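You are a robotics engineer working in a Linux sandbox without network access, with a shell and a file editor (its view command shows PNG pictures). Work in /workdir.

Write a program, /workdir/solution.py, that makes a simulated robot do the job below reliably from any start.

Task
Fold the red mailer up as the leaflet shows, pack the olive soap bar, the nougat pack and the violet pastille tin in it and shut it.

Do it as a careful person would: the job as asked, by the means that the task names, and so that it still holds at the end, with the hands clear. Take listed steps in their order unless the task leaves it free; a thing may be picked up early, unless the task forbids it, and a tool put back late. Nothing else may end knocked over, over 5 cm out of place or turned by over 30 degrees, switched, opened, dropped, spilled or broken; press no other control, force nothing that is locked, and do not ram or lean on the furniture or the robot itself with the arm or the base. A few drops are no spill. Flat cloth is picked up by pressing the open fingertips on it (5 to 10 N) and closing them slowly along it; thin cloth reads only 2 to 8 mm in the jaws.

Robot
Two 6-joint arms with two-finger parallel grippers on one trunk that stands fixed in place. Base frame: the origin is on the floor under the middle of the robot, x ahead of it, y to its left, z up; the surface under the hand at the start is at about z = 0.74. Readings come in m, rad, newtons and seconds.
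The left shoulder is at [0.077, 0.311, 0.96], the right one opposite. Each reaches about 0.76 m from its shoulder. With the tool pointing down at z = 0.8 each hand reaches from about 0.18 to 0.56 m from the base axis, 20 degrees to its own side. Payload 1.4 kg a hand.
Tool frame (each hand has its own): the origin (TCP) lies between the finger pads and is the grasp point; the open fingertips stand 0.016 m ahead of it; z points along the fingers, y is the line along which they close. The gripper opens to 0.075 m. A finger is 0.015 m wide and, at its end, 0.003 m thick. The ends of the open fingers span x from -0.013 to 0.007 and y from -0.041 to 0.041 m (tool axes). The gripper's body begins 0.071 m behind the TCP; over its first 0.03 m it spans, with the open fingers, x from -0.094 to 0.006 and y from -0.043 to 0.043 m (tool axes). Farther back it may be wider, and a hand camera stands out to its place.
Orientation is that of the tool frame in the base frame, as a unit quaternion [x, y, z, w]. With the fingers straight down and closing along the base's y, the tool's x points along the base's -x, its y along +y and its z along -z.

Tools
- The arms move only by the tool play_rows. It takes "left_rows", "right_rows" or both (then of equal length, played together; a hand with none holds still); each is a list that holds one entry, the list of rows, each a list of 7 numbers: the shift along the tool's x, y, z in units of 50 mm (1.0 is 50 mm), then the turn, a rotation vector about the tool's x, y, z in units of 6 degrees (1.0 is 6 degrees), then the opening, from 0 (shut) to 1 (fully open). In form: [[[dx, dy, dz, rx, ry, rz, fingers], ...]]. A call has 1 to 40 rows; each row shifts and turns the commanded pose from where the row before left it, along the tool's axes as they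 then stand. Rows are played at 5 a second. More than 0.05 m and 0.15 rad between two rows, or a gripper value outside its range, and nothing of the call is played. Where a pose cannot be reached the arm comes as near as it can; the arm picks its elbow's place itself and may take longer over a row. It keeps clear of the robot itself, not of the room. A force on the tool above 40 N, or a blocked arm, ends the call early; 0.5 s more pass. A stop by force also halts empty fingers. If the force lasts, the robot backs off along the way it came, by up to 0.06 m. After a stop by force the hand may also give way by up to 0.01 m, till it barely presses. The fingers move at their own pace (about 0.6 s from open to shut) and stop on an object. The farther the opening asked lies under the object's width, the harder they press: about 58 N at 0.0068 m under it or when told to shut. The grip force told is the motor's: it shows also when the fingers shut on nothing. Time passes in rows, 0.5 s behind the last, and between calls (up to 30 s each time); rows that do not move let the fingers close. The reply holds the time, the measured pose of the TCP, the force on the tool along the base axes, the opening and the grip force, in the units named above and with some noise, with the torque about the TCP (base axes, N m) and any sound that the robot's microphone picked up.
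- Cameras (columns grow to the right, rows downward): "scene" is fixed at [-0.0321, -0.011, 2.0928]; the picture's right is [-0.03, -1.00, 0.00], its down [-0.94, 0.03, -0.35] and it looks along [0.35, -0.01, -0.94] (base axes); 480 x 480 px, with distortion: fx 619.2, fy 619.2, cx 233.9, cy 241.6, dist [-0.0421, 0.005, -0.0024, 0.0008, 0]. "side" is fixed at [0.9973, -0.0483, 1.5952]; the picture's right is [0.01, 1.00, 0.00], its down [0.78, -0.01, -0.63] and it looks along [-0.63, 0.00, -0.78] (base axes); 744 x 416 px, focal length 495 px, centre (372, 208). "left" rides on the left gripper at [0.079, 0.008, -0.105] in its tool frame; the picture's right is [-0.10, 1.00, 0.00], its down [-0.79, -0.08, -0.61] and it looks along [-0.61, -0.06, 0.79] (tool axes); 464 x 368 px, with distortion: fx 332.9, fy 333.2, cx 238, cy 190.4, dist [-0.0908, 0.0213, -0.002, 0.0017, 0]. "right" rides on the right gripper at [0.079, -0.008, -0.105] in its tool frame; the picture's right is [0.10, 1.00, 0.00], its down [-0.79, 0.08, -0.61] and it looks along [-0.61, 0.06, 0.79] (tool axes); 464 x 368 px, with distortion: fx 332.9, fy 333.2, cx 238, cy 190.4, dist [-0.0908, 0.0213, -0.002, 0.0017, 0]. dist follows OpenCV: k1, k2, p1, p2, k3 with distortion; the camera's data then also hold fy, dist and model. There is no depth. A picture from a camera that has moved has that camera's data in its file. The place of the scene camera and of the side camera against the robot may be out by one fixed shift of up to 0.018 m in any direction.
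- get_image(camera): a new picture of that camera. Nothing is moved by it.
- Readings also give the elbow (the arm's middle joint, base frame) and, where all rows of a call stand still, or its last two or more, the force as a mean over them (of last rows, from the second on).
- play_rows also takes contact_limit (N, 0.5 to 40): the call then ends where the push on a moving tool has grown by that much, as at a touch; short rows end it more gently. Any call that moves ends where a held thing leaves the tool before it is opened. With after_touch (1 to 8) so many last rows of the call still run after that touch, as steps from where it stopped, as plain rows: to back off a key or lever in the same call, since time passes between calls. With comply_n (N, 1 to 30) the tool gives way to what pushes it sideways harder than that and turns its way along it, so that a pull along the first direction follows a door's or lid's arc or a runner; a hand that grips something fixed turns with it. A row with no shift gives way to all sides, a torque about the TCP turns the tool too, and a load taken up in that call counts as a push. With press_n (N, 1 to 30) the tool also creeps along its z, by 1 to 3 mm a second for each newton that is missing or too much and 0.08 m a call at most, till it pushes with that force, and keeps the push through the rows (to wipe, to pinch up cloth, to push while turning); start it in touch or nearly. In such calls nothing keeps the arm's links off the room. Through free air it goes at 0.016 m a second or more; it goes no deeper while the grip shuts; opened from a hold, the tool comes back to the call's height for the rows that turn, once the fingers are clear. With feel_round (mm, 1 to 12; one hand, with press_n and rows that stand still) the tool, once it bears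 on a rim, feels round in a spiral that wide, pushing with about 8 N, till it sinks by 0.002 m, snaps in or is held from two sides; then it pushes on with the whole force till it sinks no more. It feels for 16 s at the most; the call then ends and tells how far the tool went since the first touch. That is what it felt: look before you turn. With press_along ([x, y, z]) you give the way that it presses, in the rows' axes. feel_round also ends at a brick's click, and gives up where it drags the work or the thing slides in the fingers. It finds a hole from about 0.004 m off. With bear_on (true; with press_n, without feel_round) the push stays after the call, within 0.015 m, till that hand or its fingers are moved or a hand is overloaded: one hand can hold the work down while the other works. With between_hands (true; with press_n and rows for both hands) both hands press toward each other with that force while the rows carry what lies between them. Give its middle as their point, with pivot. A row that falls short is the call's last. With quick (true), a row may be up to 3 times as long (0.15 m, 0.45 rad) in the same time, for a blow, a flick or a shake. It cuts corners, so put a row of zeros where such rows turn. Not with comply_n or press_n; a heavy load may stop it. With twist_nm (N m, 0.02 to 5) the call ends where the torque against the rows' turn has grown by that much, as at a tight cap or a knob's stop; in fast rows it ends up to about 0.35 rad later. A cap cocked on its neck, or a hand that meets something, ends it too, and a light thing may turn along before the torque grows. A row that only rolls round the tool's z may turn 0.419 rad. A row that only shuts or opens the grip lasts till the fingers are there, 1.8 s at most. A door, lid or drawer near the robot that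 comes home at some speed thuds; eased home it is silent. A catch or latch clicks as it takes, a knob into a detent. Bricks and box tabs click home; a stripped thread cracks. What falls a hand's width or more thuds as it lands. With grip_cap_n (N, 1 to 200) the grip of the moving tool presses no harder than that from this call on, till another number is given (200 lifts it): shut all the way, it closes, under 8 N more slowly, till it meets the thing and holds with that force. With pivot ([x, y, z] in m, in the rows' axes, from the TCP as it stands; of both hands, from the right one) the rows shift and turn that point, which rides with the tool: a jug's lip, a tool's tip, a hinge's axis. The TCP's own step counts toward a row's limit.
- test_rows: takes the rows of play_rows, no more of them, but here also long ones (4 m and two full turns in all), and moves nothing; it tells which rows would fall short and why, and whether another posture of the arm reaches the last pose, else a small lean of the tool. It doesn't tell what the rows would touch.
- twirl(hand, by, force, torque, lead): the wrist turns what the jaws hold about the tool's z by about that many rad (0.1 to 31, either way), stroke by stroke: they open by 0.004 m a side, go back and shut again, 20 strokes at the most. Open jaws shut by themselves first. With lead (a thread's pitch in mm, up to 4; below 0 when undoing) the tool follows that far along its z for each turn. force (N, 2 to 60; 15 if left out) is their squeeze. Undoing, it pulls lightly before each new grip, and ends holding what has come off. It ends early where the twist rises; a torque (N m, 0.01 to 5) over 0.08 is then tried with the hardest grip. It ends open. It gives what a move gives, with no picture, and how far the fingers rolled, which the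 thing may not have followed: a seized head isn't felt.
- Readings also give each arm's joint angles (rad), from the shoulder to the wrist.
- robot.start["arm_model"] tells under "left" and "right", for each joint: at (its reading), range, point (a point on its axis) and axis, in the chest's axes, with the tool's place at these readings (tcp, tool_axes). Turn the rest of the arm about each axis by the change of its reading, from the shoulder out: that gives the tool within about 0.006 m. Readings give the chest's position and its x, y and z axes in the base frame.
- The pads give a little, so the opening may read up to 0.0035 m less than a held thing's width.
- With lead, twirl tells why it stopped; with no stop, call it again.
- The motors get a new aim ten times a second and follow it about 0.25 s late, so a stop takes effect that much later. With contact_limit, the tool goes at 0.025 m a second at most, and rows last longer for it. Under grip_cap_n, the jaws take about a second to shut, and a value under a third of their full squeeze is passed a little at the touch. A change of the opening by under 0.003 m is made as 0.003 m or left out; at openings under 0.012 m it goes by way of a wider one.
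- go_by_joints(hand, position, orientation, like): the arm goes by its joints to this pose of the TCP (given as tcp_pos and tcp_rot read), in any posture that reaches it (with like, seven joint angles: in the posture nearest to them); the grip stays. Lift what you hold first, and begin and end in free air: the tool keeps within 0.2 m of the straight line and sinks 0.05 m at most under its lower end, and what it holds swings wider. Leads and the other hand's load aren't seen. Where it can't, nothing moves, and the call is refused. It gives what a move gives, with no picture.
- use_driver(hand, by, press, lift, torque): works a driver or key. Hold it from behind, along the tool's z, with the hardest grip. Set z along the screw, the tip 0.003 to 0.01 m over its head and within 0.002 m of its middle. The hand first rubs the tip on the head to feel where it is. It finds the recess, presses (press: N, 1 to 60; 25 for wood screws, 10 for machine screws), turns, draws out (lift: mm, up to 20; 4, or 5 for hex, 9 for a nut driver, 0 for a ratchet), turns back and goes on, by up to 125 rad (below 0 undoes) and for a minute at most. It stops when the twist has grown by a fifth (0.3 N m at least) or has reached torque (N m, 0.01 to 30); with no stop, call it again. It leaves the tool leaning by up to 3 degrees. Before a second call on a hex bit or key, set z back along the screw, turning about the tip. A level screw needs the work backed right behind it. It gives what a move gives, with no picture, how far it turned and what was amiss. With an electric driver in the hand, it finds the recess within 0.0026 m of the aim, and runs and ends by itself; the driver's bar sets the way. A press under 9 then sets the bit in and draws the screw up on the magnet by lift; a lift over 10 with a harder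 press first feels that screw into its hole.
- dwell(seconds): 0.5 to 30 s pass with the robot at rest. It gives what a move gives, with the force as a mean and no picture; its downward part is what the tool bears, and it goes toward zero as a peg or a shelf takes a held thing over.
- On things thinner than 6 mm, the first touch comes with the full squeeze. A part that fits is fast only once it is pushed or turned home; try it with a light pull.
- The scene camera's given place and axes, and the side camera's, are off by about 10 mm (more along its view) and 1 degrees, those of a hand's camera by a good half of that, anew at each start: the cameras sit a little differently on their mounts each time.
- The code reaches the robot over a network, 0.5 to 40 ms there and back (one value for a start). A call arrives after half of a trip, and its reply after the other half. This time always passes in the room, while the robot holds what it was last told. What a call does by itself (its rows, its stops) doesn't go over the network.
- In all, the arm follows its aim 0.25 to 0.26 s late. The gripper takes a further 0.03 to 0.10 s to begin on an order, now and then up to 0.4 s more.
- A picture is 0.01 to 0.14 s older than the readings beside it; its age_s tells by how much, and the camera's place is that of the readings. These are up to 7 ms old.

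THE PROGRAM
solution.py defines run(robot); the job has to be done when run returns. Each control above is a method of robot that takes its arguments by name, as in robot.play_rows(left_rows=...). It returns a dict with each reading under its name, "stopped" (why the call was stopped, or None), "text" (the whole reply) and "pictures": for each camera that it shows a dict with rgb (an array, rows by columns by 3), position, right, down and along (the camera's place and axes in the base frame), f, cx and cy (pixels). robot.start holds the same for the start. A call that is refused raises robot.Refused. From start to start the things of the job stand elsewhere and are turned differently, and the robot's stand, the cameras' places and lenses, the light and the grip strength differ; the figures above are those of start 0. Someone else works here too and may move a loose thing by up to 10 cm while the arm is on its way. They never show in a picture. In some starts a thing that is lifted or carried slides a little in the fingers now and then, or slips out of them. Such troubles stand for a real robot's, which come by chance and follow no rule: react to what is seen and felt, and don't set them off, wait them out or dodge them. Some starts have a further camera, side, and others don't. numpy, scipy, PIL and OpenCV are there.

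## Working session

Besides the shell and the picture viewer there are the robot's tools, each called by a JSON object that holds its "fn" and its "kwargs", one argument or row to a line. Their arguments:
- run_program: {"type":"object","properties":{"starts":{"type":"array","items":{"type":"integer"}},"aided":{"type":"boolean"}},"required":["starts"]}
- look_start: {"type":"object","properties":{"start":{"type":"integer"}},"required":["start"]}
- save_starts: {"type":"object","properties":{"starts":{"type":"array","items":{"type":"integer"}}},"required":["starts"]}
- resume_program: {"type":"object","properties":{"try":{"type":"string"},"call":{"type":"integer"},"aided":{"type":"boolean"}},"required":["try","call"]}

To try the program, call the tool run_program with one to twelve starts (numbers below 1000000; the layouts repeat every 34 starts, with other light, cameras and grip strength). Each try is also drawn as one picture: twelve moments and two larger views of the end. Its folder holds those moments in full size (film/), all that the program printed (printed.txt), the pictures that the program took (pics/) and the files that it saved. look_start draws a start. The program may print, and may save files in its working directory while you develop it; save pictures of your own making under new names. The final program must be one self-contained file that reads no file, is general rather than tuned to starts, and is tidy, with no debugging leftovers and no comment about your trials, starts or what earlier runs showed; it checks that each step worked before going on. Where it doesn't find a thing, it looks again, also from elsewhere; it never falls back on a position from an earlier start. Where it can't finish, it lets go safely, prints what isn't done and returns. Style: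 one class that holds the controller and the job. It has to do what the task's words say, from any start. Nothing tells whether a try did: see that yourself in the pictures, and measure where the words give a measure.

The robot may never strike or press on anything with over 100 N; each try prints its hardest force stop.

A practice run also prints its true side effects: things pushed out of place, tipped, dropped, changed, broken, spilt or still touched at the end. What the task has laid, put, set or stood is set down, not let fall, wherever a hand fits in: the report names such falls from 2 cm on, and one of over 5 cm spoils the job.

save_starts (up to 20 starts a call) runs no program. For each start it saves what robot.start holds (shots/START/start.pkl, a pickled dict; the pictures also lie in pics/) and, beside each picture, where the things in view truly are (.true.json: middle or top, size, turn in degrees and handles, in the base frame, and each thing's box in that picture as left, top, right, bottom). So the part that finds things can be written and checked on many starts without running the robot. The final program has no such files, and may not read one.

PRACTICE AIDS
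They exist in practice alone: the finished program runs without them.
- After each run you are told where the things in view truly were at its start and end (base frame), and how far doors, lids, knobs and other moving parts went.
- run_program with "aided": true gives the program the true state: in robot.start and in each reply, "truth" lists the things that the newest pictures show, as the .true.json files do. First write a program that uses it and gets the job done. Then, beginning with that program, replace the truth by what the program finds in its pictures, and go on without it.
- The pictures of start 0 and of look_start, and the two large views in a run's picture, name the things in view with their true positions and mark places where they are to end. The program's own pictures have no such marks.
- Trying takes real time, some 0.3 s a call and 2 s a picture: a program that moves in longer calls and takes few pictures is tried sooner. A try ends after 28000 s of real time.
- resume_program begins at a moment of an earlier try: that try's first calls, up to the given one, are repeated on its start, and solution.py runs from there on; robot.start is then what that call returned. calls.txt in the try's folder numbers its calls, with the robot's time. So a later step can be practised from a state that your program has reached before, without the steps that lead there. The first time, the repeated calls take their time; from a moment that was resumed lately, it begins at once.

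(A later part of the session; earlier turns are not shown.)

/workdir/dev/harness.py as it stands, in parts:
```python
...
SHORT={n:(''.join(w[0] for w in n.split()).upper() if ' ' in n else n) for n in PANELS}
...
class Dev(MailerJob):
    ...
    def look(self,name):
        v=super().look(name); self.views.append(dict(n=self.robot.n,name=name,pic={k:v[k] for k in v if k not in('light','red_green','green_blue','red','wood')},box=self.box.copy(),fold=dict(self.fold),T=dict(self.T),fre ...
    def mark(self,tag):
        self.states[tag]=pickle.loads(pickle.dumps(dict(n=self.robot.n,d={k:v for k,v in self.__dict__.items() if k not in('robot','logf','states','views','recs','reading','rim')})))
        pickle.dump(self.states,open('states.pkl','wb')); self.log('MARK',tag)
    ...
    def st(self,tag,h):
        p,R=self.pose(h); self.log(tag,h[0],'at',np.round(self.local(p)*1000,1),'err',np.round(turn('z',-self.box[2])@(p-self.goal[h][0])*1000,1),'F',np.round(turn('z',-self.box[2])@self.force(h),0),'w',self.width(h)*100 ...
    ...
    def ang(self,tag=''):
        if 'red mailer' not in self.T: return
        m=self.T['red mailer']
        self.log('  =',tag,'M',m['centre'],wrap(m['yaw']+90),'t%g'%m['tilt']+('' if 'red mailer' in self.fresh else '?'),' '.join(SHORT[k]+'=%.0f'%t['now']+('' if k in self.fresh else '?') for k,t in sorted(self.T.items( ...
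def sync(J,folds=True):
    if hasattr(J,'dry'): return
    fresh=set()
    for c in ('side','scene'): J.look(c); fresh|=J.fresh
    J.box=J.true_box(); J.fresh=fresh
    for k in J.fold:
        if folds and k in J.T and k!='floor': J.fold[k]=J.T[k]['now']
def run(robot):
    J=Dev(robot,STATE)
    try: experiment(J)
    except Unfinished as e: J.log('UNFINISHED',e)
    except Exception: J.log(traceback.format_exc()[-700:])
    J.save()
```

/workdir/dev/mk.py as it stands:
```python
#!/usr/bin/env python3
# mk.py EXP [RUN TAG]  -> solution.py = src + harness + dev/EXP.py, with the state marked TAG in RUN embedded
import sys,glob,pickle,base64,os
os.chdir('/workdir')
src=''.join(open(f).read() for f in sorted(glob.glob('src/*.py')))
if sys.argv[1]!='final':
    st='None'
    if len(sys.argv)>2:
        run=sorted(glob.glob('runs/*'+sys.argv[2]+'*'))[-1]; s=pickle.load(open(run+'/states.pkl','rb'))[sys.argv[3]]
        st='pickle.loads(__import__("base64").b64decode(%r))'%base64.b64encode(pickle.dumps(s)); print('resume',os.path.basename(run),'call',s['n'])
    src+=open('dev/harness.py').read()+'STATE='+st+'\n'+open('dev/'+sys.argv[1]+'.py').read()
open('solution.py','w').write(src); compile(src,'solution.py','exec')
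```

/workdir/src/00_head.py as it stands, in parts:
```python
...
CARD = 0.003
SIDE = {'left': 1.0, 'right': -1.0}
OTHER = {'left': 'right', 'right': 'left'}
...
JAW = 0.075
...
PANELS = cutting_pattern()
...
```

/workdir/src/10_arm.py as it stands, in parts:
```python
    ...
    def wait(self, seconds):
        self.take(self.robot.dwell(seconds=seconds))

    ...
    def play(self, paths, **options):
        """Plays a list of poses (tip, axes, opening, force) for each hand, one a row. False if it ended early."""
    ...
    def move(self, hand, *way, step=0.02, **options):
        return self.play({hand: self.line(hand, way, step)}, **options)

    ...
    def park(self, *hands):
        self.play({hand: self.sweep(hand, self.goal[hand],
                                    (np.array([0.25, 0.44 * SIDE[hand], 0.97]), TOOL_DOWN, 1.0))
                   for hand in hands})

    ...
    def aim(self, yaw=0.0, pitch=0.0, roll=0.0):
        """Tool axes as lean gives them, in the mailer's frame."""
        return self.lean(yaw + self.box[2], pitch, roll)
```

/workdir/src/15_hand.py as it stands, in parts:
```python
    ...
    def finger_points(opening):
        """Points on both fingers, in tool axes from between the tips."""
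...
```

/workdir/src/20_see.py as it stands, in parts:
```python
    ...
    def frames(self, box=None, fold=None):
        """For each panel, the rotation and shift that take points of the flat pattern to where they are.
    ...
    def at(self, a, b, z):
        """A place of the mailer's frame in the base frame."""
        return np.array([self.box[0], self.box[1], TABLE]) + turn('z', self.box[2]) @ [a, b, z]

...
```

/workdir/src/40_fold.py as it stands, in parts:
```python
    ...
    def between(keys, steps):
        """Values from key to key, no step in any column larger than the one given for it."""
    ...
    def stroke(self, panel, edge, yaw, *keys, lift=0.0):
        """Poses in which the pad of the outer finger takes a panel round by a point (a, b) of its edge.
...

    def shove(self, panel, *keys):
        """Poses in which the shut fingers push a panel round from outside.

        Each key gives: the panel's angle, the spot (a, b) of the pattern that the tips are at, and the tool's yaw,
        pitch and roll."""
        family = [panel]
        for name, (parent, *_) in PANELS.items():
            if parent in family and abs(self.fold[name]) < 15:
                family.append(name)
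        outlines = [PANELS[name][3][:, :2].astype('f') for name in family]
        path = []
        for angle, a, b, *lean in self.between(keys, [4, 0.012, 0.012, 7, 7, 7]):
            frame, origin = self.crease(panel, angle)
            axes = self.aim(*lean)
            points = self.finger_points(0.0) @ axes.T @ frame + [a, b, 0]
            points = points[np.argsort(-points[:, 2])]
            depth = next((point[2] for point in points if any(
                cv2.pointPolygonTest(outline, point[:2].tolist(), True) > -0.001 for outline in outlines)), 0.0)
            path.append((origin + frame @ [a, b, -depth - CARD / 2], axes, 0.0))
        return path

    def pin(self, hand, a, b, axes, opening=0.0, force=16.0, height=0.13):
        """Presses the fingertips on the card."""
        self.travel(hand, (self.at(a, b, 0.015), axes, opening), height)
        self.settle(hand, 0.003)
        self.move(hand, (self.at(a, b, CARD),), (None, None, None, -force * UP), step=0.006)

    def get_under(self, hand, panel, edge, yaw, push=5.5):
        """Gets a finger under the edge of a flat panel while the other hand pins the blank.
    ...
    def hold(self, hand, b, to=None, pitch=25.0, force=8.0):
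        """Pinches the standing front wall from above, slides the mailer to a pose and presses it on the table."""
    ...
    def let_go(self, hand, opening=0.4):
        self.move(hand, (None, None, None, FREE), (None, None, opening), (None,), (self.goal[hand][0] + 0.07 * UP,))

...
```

View /workdir/tmp/m.png

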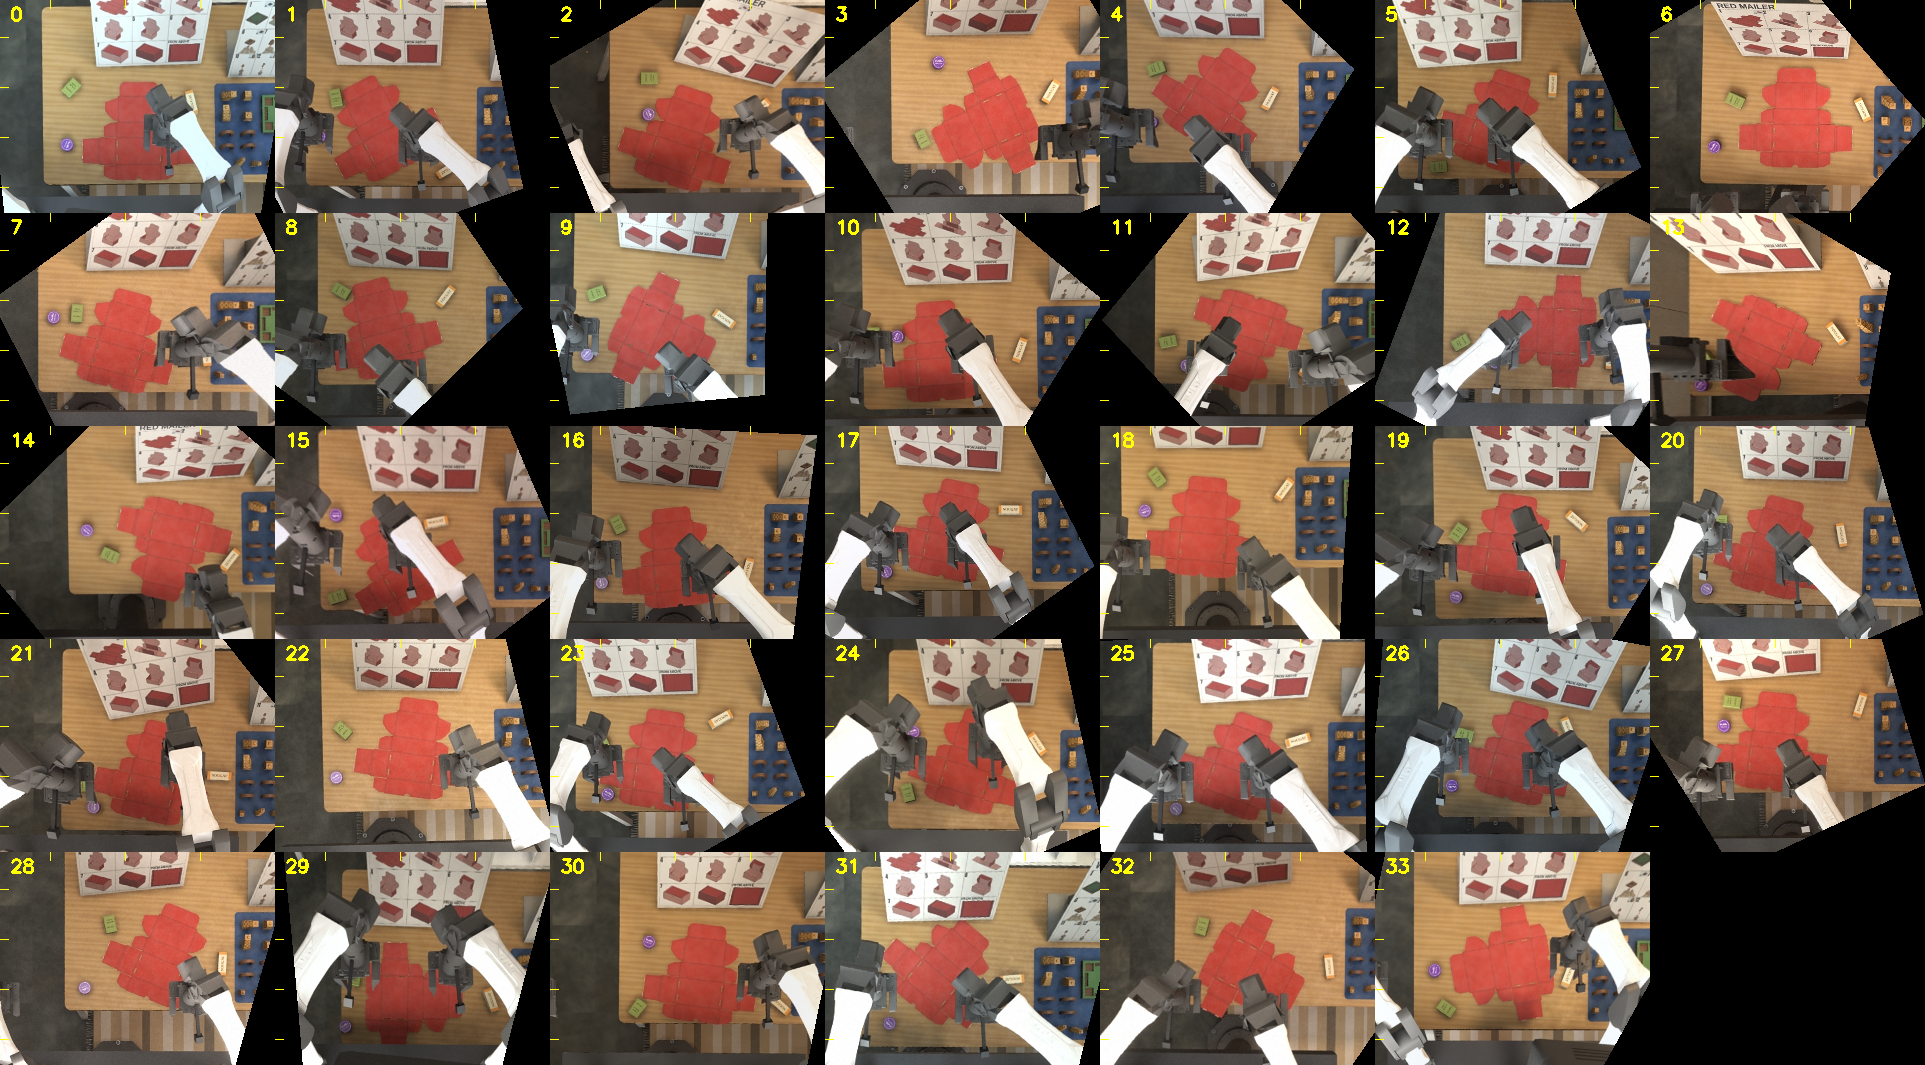

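```bash
cd /workdir; cat dev/mont.py | head -16; python3 dev/mont.py 040_start6 3 0.8 'pics/1[34678][1789]_side.png:150,60,600,400'; python3 -c "
from PIL import Image; print(Image.open('/workdir/tmp/m.png').size)"
```

```text
import sys,glob,os,cv2,numpy as np
# usage: mont.py run cols scale [patterns]
run=sorted(glob.glob('/workdir/runs/*'+sys.argv[1]+'*'))[-1] if sys.argv[1]!='-' else sorted(glob.glob('/workdir/runs/*'))[-1]
cols=int(sys.argv[2]); sc=float(sys.argv[3]); fs=[]
for p in sys.argv[4:] or ['*']:
    crop=None
    if ':' in p: p,c=p.split(':'); crop=[int(x) for x in c.split(',')]
    fs+=[(f,crop) for f in sorted(glob.glob(run+'/pics/*'+p+'*.png')) if not os.path.basename(f).startswith('000') or '000' in p]
ims=[]
for f,c in fs:
    im=cv2.imread(f)
    if c: im=im[c[1]:c[3],c[0]:c[2]]
    im=cv2.resize(im,None,fx=sc,fy=sc,interpolation=cv2.INTER_CUBIC if sc>1 else cv2.INTER_AREA)
    cv2.putText(im,os.path.basename(f)[:-4],(3,14),0,.5,(0,255,255),1); ims.append(im)
H=max(i.shape[0] for i in ims); W=max(i.shape[1] for i in ims); rows=-(-len(ims)//cols)
out=np.zeros((rows*H,cols*W,3),'u1')
(1925, 1065)Traceback (most recent call last):
  File "/workdir/dev/mont.py", line 15, in <module>
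    H=max(i.shape[0] for i in ims); W=max(i.shape[1] for i in ims); rows=-(-len(ims)//cols)
ValueError: max() iterable argument is empty
```

```bash
cd /workdir; python3 dev/mont.py 040_start6 3 0.85 '139_side:150,60,600,400' '158_side:150,60,600,400' '171_side:150,60,600,400' '189_side:150,60,600,400' '204_side:150,60,600,400' '205_scene:60,60,480,400'
```

```text
/workdir/runs/040_start6 6 (578, 1146, 3)
```

View /workdir/tmp/m.png

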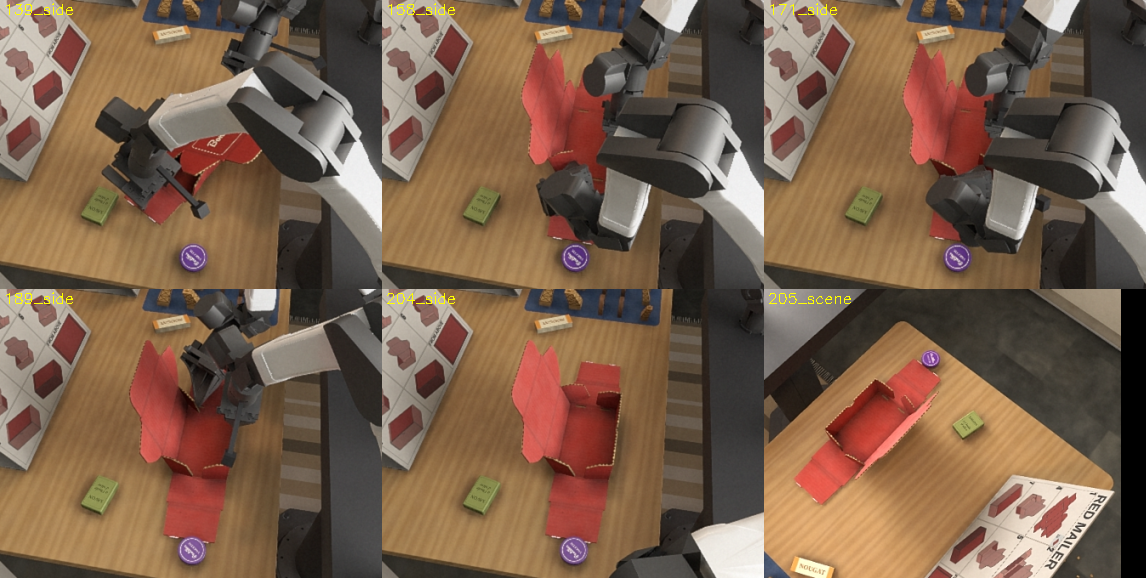

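```bash
cd /workdir
python3 - <<'E'
s=open('src/40_fold.py').read()
a=s.index("    def shove("); b=s.index("    def pin(")
s=s[:a]+'''    def touch(self, panel, fold, spot, axes, opening=0.0, finger=0):
        """The pose in which the fingers touch a panel from outside at a spot (a, b), with the creases as in fold.

        With open jaws, finger is the side (tool y) of the one that touches."""
        fold = {**self.fold, **fold}
        family = [panel]
        for name, (parent, *_) in PANELS.items():
            if parent in family and abs(fold[name]) < 15:
                family.append(name)
        outlines = [PANELS[name][3][:, :2].astype('f') for name in family]
        frame, origin = self.frames(fold=fold)[panel]
        points = self.finger_points(0.0)
        points = points[points[:, 1] * finger >= 0] @ axes.T @ frame + [*spot, 0]
        depth = next((point[2] for point in points[np.argsort(-points[:, 2])] if any(
            cv2.pointPolygonTest(outline, point[:2].tolist(), True) > -0.001 for outline in outlines)), 0.0)
        return origin + frame @ [*spot, -depth - CARD / 2] - finger * opening * JAW / 2 * axes[:, 1], axes, opening

    def shove(self, panel, *keys):
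        """Poses in which the shut fingers push a panel round from outside.

        Each key gives: the panel's angle, the spot (a, b) of the pattern that the tips are at, and the tool's yaw,
        pitch and roll."""
        return [self.touch(panel, {panel: angle}, (a, b), self.aim(*lean))
                for angle, a, b, *lean in self.between(keys, [4, 0.012, 0.012, 7, 7, 7])]

    def roll_over(self, side, *keys):
        """Poses in which the inner finger takes a standing side wall's inner half over and down into the box.

        Each key gives: that half's angle from upright, the finger's distance from its crease, the jaws' opening,
        the tool's roll toward the box and the finger's push."""
        s = SIDE[side]
        path = []
        for angle, reach, opening, roll, push in self.between(keys, [6, 0.006, 0.12, 6, 2]):
            fold = {f'{side} outer': 91, f'{side} top': min(angle, 90), f'{side} inner': max(angle - 90, 0)}
            pose = self.touch(f'{side} inner', fold, (0.0, s * (0.163 + reach)), self.aim(0, 33, -s * roll), opening, -s)
            path.append((*pose, push * self.frames(fold={**self.fold, **fold})[f'{side} inner'][0][:, 2]))
        return path

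'''+s[b:]
open('src/40_fold.py','w').write(s)
E
cat > dev/x14.py <<'E'
def see(J,tag,*cams):
    fresh=set()
    for c in cams or ('side','scene'): J.look(c); fresh|=J.fresh
    J.fresh=fresh; J.ang(tag)
def side(J,h):
    s=SIDE[h]; o=OTHER[h]; p=f'{h} outer'; E=(.008,s*.2238)
    k=J.get_under(h,p,E,0); J.st('under',h)
    k2=(25,.006,2,.45,0,35,40); k3=(50,.016,0,.45,0,34,38); k4=(92,.018,0,.45,0,33,15); k5=(50,.016,0,.45,0,33,40)
    J.play({h:J.stroke(p,E,0,k,k2,k3,k4,lift=1.5)}); J.fold[p]=90; J.st('up',h); see(J,'up'); J.wait(4)
    J.fold[p]=50; J.play({h:J.stroke(p,E,0,k4,k5,(50,-.02,0,.45,0,33,40))})
    K=[(35,0,s*.245,0,33,-s*50),(35,0,s*.21,0,33,-s*52),(60,0,s*.21,0,33,-s*42),(90,0,s*.213,0,33,-s*20)]
    J.move(h,J.shove(p,K[0])[0]); see(J,'rest')
    J.play({h:J.shove(p,*K)}); J.fold[p]=90; J.st('up2',h); see(J,'up2')
    R=[(0,.05,0,20,2),(30,.05,.5,20,4),(60,.048,.9,18,3),(90,.045,.85,16,3),(120,.04,.62,14,3),(150,.04,.4,8,2),(172,.04,.25,0,0)]
    for i in range(len(R)-1):
        J.play({h:J.roll_over(h,*R[i:i+2])}); J.fold.update({f'{h} top':min(R[i+1][0],90),f'{h} inner':max(R[i+1][0]-90,0)}); J.st('r%d'%R[i+1][0],h); see(J,'')
    J.move(h,(J.at(0,s*.090,.027),J.aim(0,33,0),.1),(None,None,0.),(None,)); J.st('shut',h); see(J,'shut'); J.wait(5); see(J,'5s')
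    J.let_go(h,.5); see(J,'free'); J.park(h)
def experiment(J):
    sync(J); J.hold('left',.02,pitch=36,force=14); J.st('hold','left'); side(J,'right'); J.let_go('left'); J.park('left'); sync(J); J.ang('R'); J.mark('R')
E
python3 dev/mk.py x14 040 ears; cat > tmp/d.py <<'E'
import sys; sys.path.insert(0,'/workdir/dev'); import fake,solution as S
S.see=lambda *a:None
F=dict(front=85,back=84,**{f'{s} {e} ear':82 for s in S.SIDE for e in('front','back')})
fake.run(S.experiment,[[.39,-.0,0],[.435,-.04,0],[.375,.05,0]],F)
E
python3 tmp/d.py
```

```text
resume 040_start6 call 165
[0.39, -0.0, 0] ok
[0.435, -0.04, 0] ok
[0.375, 0.05, 0] ok
```

{"fn": "resume_program", "kwargs": {
  "try": "040_start6",
  "call": 165,
  "aided": true
}}

```text
start 6: the program ran to its end; ended at 429 s after 58 calls; force stops 0; side effects: none; picture: runs/041_start6/film.png
truly, at the start (base frame, m): red mailer middle [0.417, -0.08, 0.741], turned -90.0 degrees; olive soap bar middle [0.566, 0.16, 0.748], turned -23.0 degrees; red mailer inside top [0.421, -0.08, 0.743], turned -90.0 degrees; nougat pack middle [0.536, -0.344, 0.748], turned -64.0 degrees; violet pastille tin middle [0.382, 0.238, 0.748], turned -32.0 degrees; red mailer right front ear middle [0.333, -0.194, 0.741], turned to -0.0 degrees (shut 90.0, open 0.0); red mailer front wall middle [0.332, -0.08, 0.741], turned to 0.0 degrees (shut 90.0, open 0.0); red mailer left front ear middle [0.333, 0.034, 0.741], turned to -0.0 degrees (shut 90.0, open 0.0); red mailer right outer wall middle [0.417, -0.205, 0.741], turned to -0.0 degrees (shut 90.0, open 0.0); red mailer right wall top middle [0.417, -0.24, 0.741], turned to 0.0 degrees (shut 90.0, open 0.0); red mailer left wall top middle [0.417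, 0.08, 0.741], turned to 0.0 degrees (shut 90.0, open 0.0); red mailer left inner wall middle [0.417, 0.114, 0.741], turned to 0.0 degrees (shut 90.0, open 0.0); red mailer left outer wall middle [0.417, 0.045, 0.741], turned to -0.0 degrees (shut 90.0, open 0.0); red mailer right inner wall middle [0.417, -0.274, 0.741], turned to 0.0 degrees (shut 90.0, open 0.0); red mailer right back ear middle [0.501, -0.194, 0.741], turned to 0.0 degrees (shut 90.0, open 0.0); red mailer back wall middle [0.503, -0.08, 0.741], turned to -0.0 degrees (shut 90.0, open 0.0)
truly, at the end (base frame, m): red mailer middle [0.406, -0.002, 0.741], turned -88.0 degrees; olive soap bar middle [0.579, 0.165, 0.748], turned -13.0 degrees; red mailer inside top [0.41, -0.002, 0.743], turned -88.0 degrees; nougat pack middle [0.536, -0.344, 0.748], turned -64.0 degrees; violet pastille tin middle [0.385, 0.249, 0.748], turned -33.0 degrees; small tower leg middle [0.299, -0.414, 0.766], turned -90.0 degrees; small tower leg middle [0.305, -0.483, 0.766], turned 90.0 degrees; tower arch middle [0.368, -0.435, 0.762], turned -90.0 degrees; small tower leg middle [0.299, -0.546, 0.766], turned 0.0 degrees; tower arch middle [0.368, -0.52, 0.762], turned -90.0 degrees; tower arch middle [0.42, -0.435, 0.762], turned -90.0 degrees; small tower leg middle [0.299, -0.603, 0.766], turned -90.0 degrees; tower arch middle [0.42, -0.52, 0.762], turned -90.0 degrees; large tower leg middle [0.497, -0.431, 0.773], turned 180.0 degrees; large tower leg middle [0.487, -0.517, 0.773], turned -90.0 degrees; narrow tower shaft middle [0.34, -0.66, 0.761], turned -90.0 degrees
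truly, parts that move: red mailer right front ear turns from 90 (shut) to 0 (open) degrees: -0 at the start, -6.4 to 144.9 on the way, 85.5 at the end; red mailer front wall turns from 90 (shut) to 0 (open) degrees: 0 at the start, 0 to 87.5 on the way, 85.1 at the end; red mailer left front ear turns from 90 (shut) to 0 (open) degrees: -0 at the start, -6.4 to 137.7 on the way, 80.9 at the end; red mailer right outer wall turns from 90 (shut) to 0 (open) degrees: -0 at the start, -0 to 91.5 on the way, 49.8 at the end; red mailer right wall top turns from 90 (shut) to 0 (open) degrees: 0 at the start, 0 to 50.3 on the way, 17 at the end; red mailer left wall top turns from 90 (shut) to 0 (open) degrees: 0 at the start, 0 to 1.8 on the way, 0.2 at the end; red mailer left inner wall turns from 90 (shut) to 0 (open) degrees: 0 at the start, -0.2 to 0.1 on the way, -0.2 at the end; red mailer left outer wall turns from 90 (shut) to 0 (open) degrees: -0 at the start, -2.1 to 0.4 on the way, 0.1 at the end
```

```bash
cd /workdir; dev/lg; ls runs/041*/pics | grep png | tr '\n' ' '
```

```text
== runs/041_start6
#172 hold l at [-60.7 20.7 36.1] err [-5.4 .7 -3.4] F [0 -2 18] w 2.5
#180 under r at [3 -206 26.6] err [1.8 -2.8 -1.1] F [-2 -4 3] w 36.5
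#181 up r at [-1.4 -64.3 115.9] err [-1 2.1 2.3] F [-2 -4 -0] w 33.5
#183 = up M [.397 -.002 .742] 1 t0 back=69 front=87 LBE=73 LFE=81 RBE=90 RFE=90 RI=8 RO=90 RT=9
#188 = rest M [.397 -.002 .742] 1 t0 back=69 front=87 LBE=73 LFE=81 RBE=78 RFE=86 RI=1 RO=49 RT=1
#189 up2 r at [-2 -100.9 120.2] err [-2 -2.8 -1] F [1 -1 1] w 0
#191 = up2 M [.397 -.002 .742] 1 t0 back=69 front=87 LBE=73 LFE=81 RBE=87 RFE=89 RI=2 RO=85 RT=3
#192 r30 r at [-4.2 -73.3 112.2] err [-4.2 11.8 2.9] F [-3 -2 1] w 38
#194 = M [.397 -.002 .742] 1 t0 back=69 front=87 LBE=73 LFE=81 RBE=92 RFE=89? RI=14 RO=90 RT=24
#195 r60 r at [-8.6 -78.9 81.9] err [-8.6 -.2 -2.8] F [-4 -4 4] w 67.8
#197 = M [.397 -.002 .741] 1 t0 back=69 front=87 LBE=73 LFE=81 RBE=82 RFE=87 RI=1 RO=73 RT=13
#198 r90 r at [-8.6 -97.2 54.3] err [-8.6 -26.1 -4.6] F [-3 -4 10] w 63.8
#200 = M [.397 -.002 .741] 1 t0 back=69 front=87 LBE=73 LFE=81 RBE=78 RFE=86 RI=7 RO=53 RT=28
#201 r120 r at [-8.6 -114.1 41] err [-8.6 -42.1 -.1] F [-5 -6 17] w 48
#203 = M [.397 -.002 .741] 1 t0 back=69 front=86 LBE=73 LFE=81 RBE=78 RFE=81 RI=3 RO=41 RT=50
#204 r150 r at [-5.9 -113.8 44.5] err [-5.9 -35 16] F [-10 2 22] w 39.8
#206 = M [.399 -.002 .742] 1 t0 back=69 front=84 LBE=73 LFE=81 RBE=78 RFE=81 RI=2 RO=50 RT=48
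#207 r172 r at [4.9 -99 57.5] err [4.9 -10.8 32.6] F [-11 -5 22] w 19.5
#209 = M [.408 -.002 .741] 2 t0 back=69 front=83 LBE=73 LFE=81 RBE=84 RFE=87 RO=76 RT=26
#210 shut r at [5.2 -90.4 60.7] err [5.2 -.4 33.7] F [-10 -3 21] w 2.5
#212 = shut M [.408 -.002 .741] 2 t0 back=69 front=84 LBE=73 LFE=81 RBE=93 RFE=87? RI=1 RO=92 RT=3
#215 = 5s M [.409 -.002 .741] 2 t0 back=69 front=84 LBE=73 LFE=81 RBE=93 RFE=87? RI=1 RO=92 RT=2
#218 = free M [.409 -.002 .742] 2 t0 back=69 front=84 LBE=73 LFE=81 RBE=82 RFE=86 RI=2 RO=72 RT=20
#223 = R M [.406 -.002 .741] 2 t0 back=69? front=85? LBE=73? LFE=81? RBE=78? RFE=86? RI=2? RO=50? RT=17?
#223 MARK R
207_scene.png 208_side.png 209_scene.png 225_side.png 226_scene.png 230_side.png 231_scene.png 233_side.png 234_scene.png 236_side.png 237_scene.png 239_side.png 240_scene.png 242_side.png 243_scene.png 245_side.png 246_scene.png 248_side.png 249_scene.png 251_side.png 252_scene.png 254_side.png 255_scene.png 257_side.png 258_scene.png 260_side.png 261_scene.png 265_side.png 266_scene.png 
```

```bash
cd /workdir; python3 - <<'E'
s=open('dev/x14.py').read()
s=s.replace("R=[(0,.05,0,20,2),(30,.05,.5,20,4),(60,.048,.9,18,3),(90,.045,.85,16,3),(120,.04,.62,14,3),(150,.04,.4,8,2),(172,.04,.25,0,0)]","R=[(0,.034,0,20,2),(30,.034,.5,20,3.5),(60,.034,.76,18,3),(90,.034,.68,16,3),(120,.034,.56,14,3),(150,.034,.39,8,2),(172,.036,.24,0,0)]")
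s=s.replace("s*.21,0,33,-s*52),(60,0,s*.21,0,33,-s*42),(90,0,s*.213,0,33,-s*20)","s*.2,0,33,-s*52),(60,0,s*.197,0,33,-s*42),(90,0,s*.197,0,33,-s*20)")
s=s.replace("J.st('up2',h); see(J,'up2')","J.st('up2',h); J.mark('up2')").replace("J.fold[p]=90; J.st('up',h); see(J,'up');","J.fold[p]=90;").replace("; see(J,'rest')","").replace("J.st('r%d'%R[i+1][0],h); see(J,'')","J.st('r%d'%R[i+1][0],h); see(J,'','side')")
open('dev/x14.py','w').write(s)
s=open('dev/harness.py').read()
s=s.replace("if k in SHORT and abs(t['now'])>.9))","if k in SHORT and abs(t['now'])>1.5 and not(tag=='' and abs(t['now']-self.__dict__.setdefault('shown',{}).get(k,999))<1.5) and self.__dict__.setdefault('shown',{}).update({k:t['now']}) is None))")
open('dev/harness.py','w').write(s)
E
python3 dev/mk.py x14 040 ears
```

```text
resume 040_start6 call 165
```

{"fn": "resume_program", "kwargs": {
  "try": "040_start6",
  "call": 165,
  "aided": true
}}

```text
start 6: the program ran to its end; ended at 430 s after 45 calls; force stops 0; side effects: none; picture: runs/042_start6/film.png
truly, at the start (base frame, m): red mailer middle [0.417, -0.08, 0.741], turned -90.0 degrees; olive soap bar middle [0.566, 0.16, 0.748], turned -23.0 degrees; red mailer inside top [0.421, -0.08, 0.743], turned -90.0 degrees; nougat pack middle [0.536, -0.344, 0.748], turned -64.0 degrees; violet pastille tin middle [0.382, 0.238, 0.748], turned -32.0 degrees; red mailer right front ear middle [0.333, -0.194, 0.741], turned to -0.0 degrees (shut 90.0, open 0.0); red mailer front wall middle [0.332, -0.08, 0.741], turned to 0.0 degrees (shut 90.0, open 0.0); red mailer left front ear middle [0.333, 0.034, 0.741], turned to -0.0 degrees (shut 90.0, open 0.0); red mailer right outer wall middle [0.417, -0.205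, 0.741], turned to -0.0 degrees (shut 90.0, open 0.0); red mailer right wall top middle [0.417, -0.24, 0.741], turned to 0.0 degrees (shut 90.0, open 0.0); red mailer left wall top middle [0.417, 0.08, 0.741], turned to 0.0 degrees (shut 90.0, open 0.0); red mailer left inner wall middle [0.417, 0.114, 0.741], turned to 0.0 degrees (shut 90.0, open 0.0); red mailer left outer wall middle [0.417, 0.045, 0.741], turned to -0.0 degrees (shut 90.0, open 0.0); red mailer right inner wall middle [0.417, -0.274, 0.741], turned to 0.0 degrees (shut 90.0, open 0.0); red mailer right back ear middle [0.501, -0.194, 0.741], turned to 0.0 degrees (shut 90.0, open 0.0); red mailer back wall middle [0.503, -0.08, 0.741], turned to -0.0 degrees (shut 90.0, open 0.0)
truly, at the end (base frame, m): red mailer middle [0.398, -0.003, 0.741], turned -89.0 degrees; olive soap bar middle [0.579, 0.165, 0.748], turned -13.0 degrees; red mailer inside top [0.402, -0.003, 0.743], turned -89.0 degrees; nougat pack middle [0.536, -0.344, 0.748], turned -64.0 degrees; violet pastille tin middle [0.384, 0.247, 0.748], turned -34.0 degrees; small tower leg middle [0.299, -0.414, 0.766], turned -90.0 degrees; small tower leg middle [0.305, -0.483, 0.766], turned 90.0 degrees; tower arch middle [0.368, -0.435, 0.762], turned -90.0 degrees; small tower leg middle [0.299, -0.546, 0.766], turned 0.0 degrees; tower arch middle [0.368, -0.52, 0.762], turned -90.0 degrees; tower arch middle [0.42, -0.435, 0.762], turned -90.0 degrees; small tower leg middle [0.299, -0.603, 0.766], turned -90.0 degrees; tower arch middle [0.42, -0.52, 0.762], turned -90.0 degrees; large tower leg middle [0.497, -0.431, 0.773], turned 180.0 degrees; large tower leg middle [0.487, -0.517, 0.773], turned -90.0 degrees; narrow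 tower shaft middle [0.34, -0.66, 0.761], turned -90.0 degrees
truly, parts that move: red mailer right front ear turns from 90 (shut) to 0 (open) degrees: -0 at the start, -0 to 90.1 on the way, 90 at the end; red mailer front wall turns from 90 (shut) to 0 (open) degrees: 0 at the start, 0 to 87.4 on the way, 85.9 at the end; red mailer left front ear turns from 90 (shut) to 0 (open) degrees: -0 at the start, -0 to 80.9 on the way, 80.9 at the end; red mailer right outer wall turns from 90 (shut) to 0 (open) degrees: -0 at the start, -0 to 90.5 on the way, 51.8 at the end; red mailer right wall top turns from 90 (shut) to 0 (open) degrees: 0 at the start, 0 to 64.5 on the way, 32.3 at the end; red mailer left wall top turns from 90 (shut) to 0 (open) degrees: 0 at the start, 0 to 0.2 on the way, 0.2 at the end; red mailer left inner wall turns from 90 (shut) to 0 (open) degrees: 0 at the start, 0 to 0 on the way, 0 at the end; red mailer left outer wall turns from 90 (shut) to 0 (open) degrees: -0 at the start, -0 to 0.4 on the way, 0.1 at the end
```

```bash
cd /workdir; dev/lg
```

```text
== runs/042_start6
#173 hold l at [-59.5 19.7 38.3] err [-4.1 -.3 -1.2] F [1 -1 18] w 2.5
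#178 under r at [2.3 -206.8 20.7] err [1.1 -3.6 -7] F [0 -3 1] w 36.5
#183 up2 r at [-2.3 -100.7 100.2] err [-2.3 -2.6 -5] F [-2 -2 0] w 0
#183 MARK up2
#184 r30 r at [-3.3 -85.1 93.5] err [-3.3 8.2 -2.1] F [-4 -4 3] w 37.7
#185 = M [.398 -.002 .742] 1 t0 back=69 front=87 LBE=73 LFE=81 RBE=92 RFE=90 RI=14 RO=90 RT=28
#186 r60 r at [-3 -79 77.2] err [-3 7 -2.3] F [2 2 2] w 57.5
#187 = M [.398 -.002 .741] 1 t0 RBE=96 RT=55
#188 r90 r at [-2.3 -75.7 56.1] err [-2.3 .3 -4.8] F [-3 -1 4] w 51.7
#189 = M [.398 -.002 .741] 1 t0 RI=40 RO=89 RT=64
#190 r120 r at [-1.7 -77.9 40.8] err [-1.7 -2.9 -3.9] F [-1 -1 5] w 42
#191 = M [.398 -.002 .741] 1 t0 RBE=90 RI=77 RT=55
#192 STOP stopped in row 5 (right hand): the held thing left the tool; the commanded pose is now the measured one []
#193 r150 r at [-.9 -81.1 38.1] err [0 0 0] F [1 -0 -0] w 29.3
#194 = M [.398 -.003 .742] 1 t0 RI=103 RT=44
#195 r172 r at [-1.1 -83.9 36.2] err [-1.1 4.4 7.3] F [-5 -2 9] w 21.5
#196 = M [.398 -.003 .741] 1 t0 RI=115
#197 shut r at [.3 -90.2 35.7] err [.3 -.2 8.7] F [-3 1 9] w 9.5
#199 = shut M [.398 -.003 .741] 1 t0 back=68 front=87 LBE=73 LFE=81 RBE=90 RFE=90 RI=126 RO=90 RT=51
#202 = 5s M [.398 -.003 .741] 1 t0 back=67 front=87 LBE=73 LFE=81 RBE=90 RFE=90? RI=125 RO=90 RT=54
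#205 = free M [.398 -.003 .742] 1 t0 back=67 front=87 LBE=73 LFE=81 RBE=78 RFE=90? RI=74 RO=52 RT=32
#210 = R M [.398 -.003 .741] 1 t0 back=67? front=86? LBE=73? LFE=81? RBE=78? RFE=90? RI=74? RO=52? RT=32?
#210 MARK R
```

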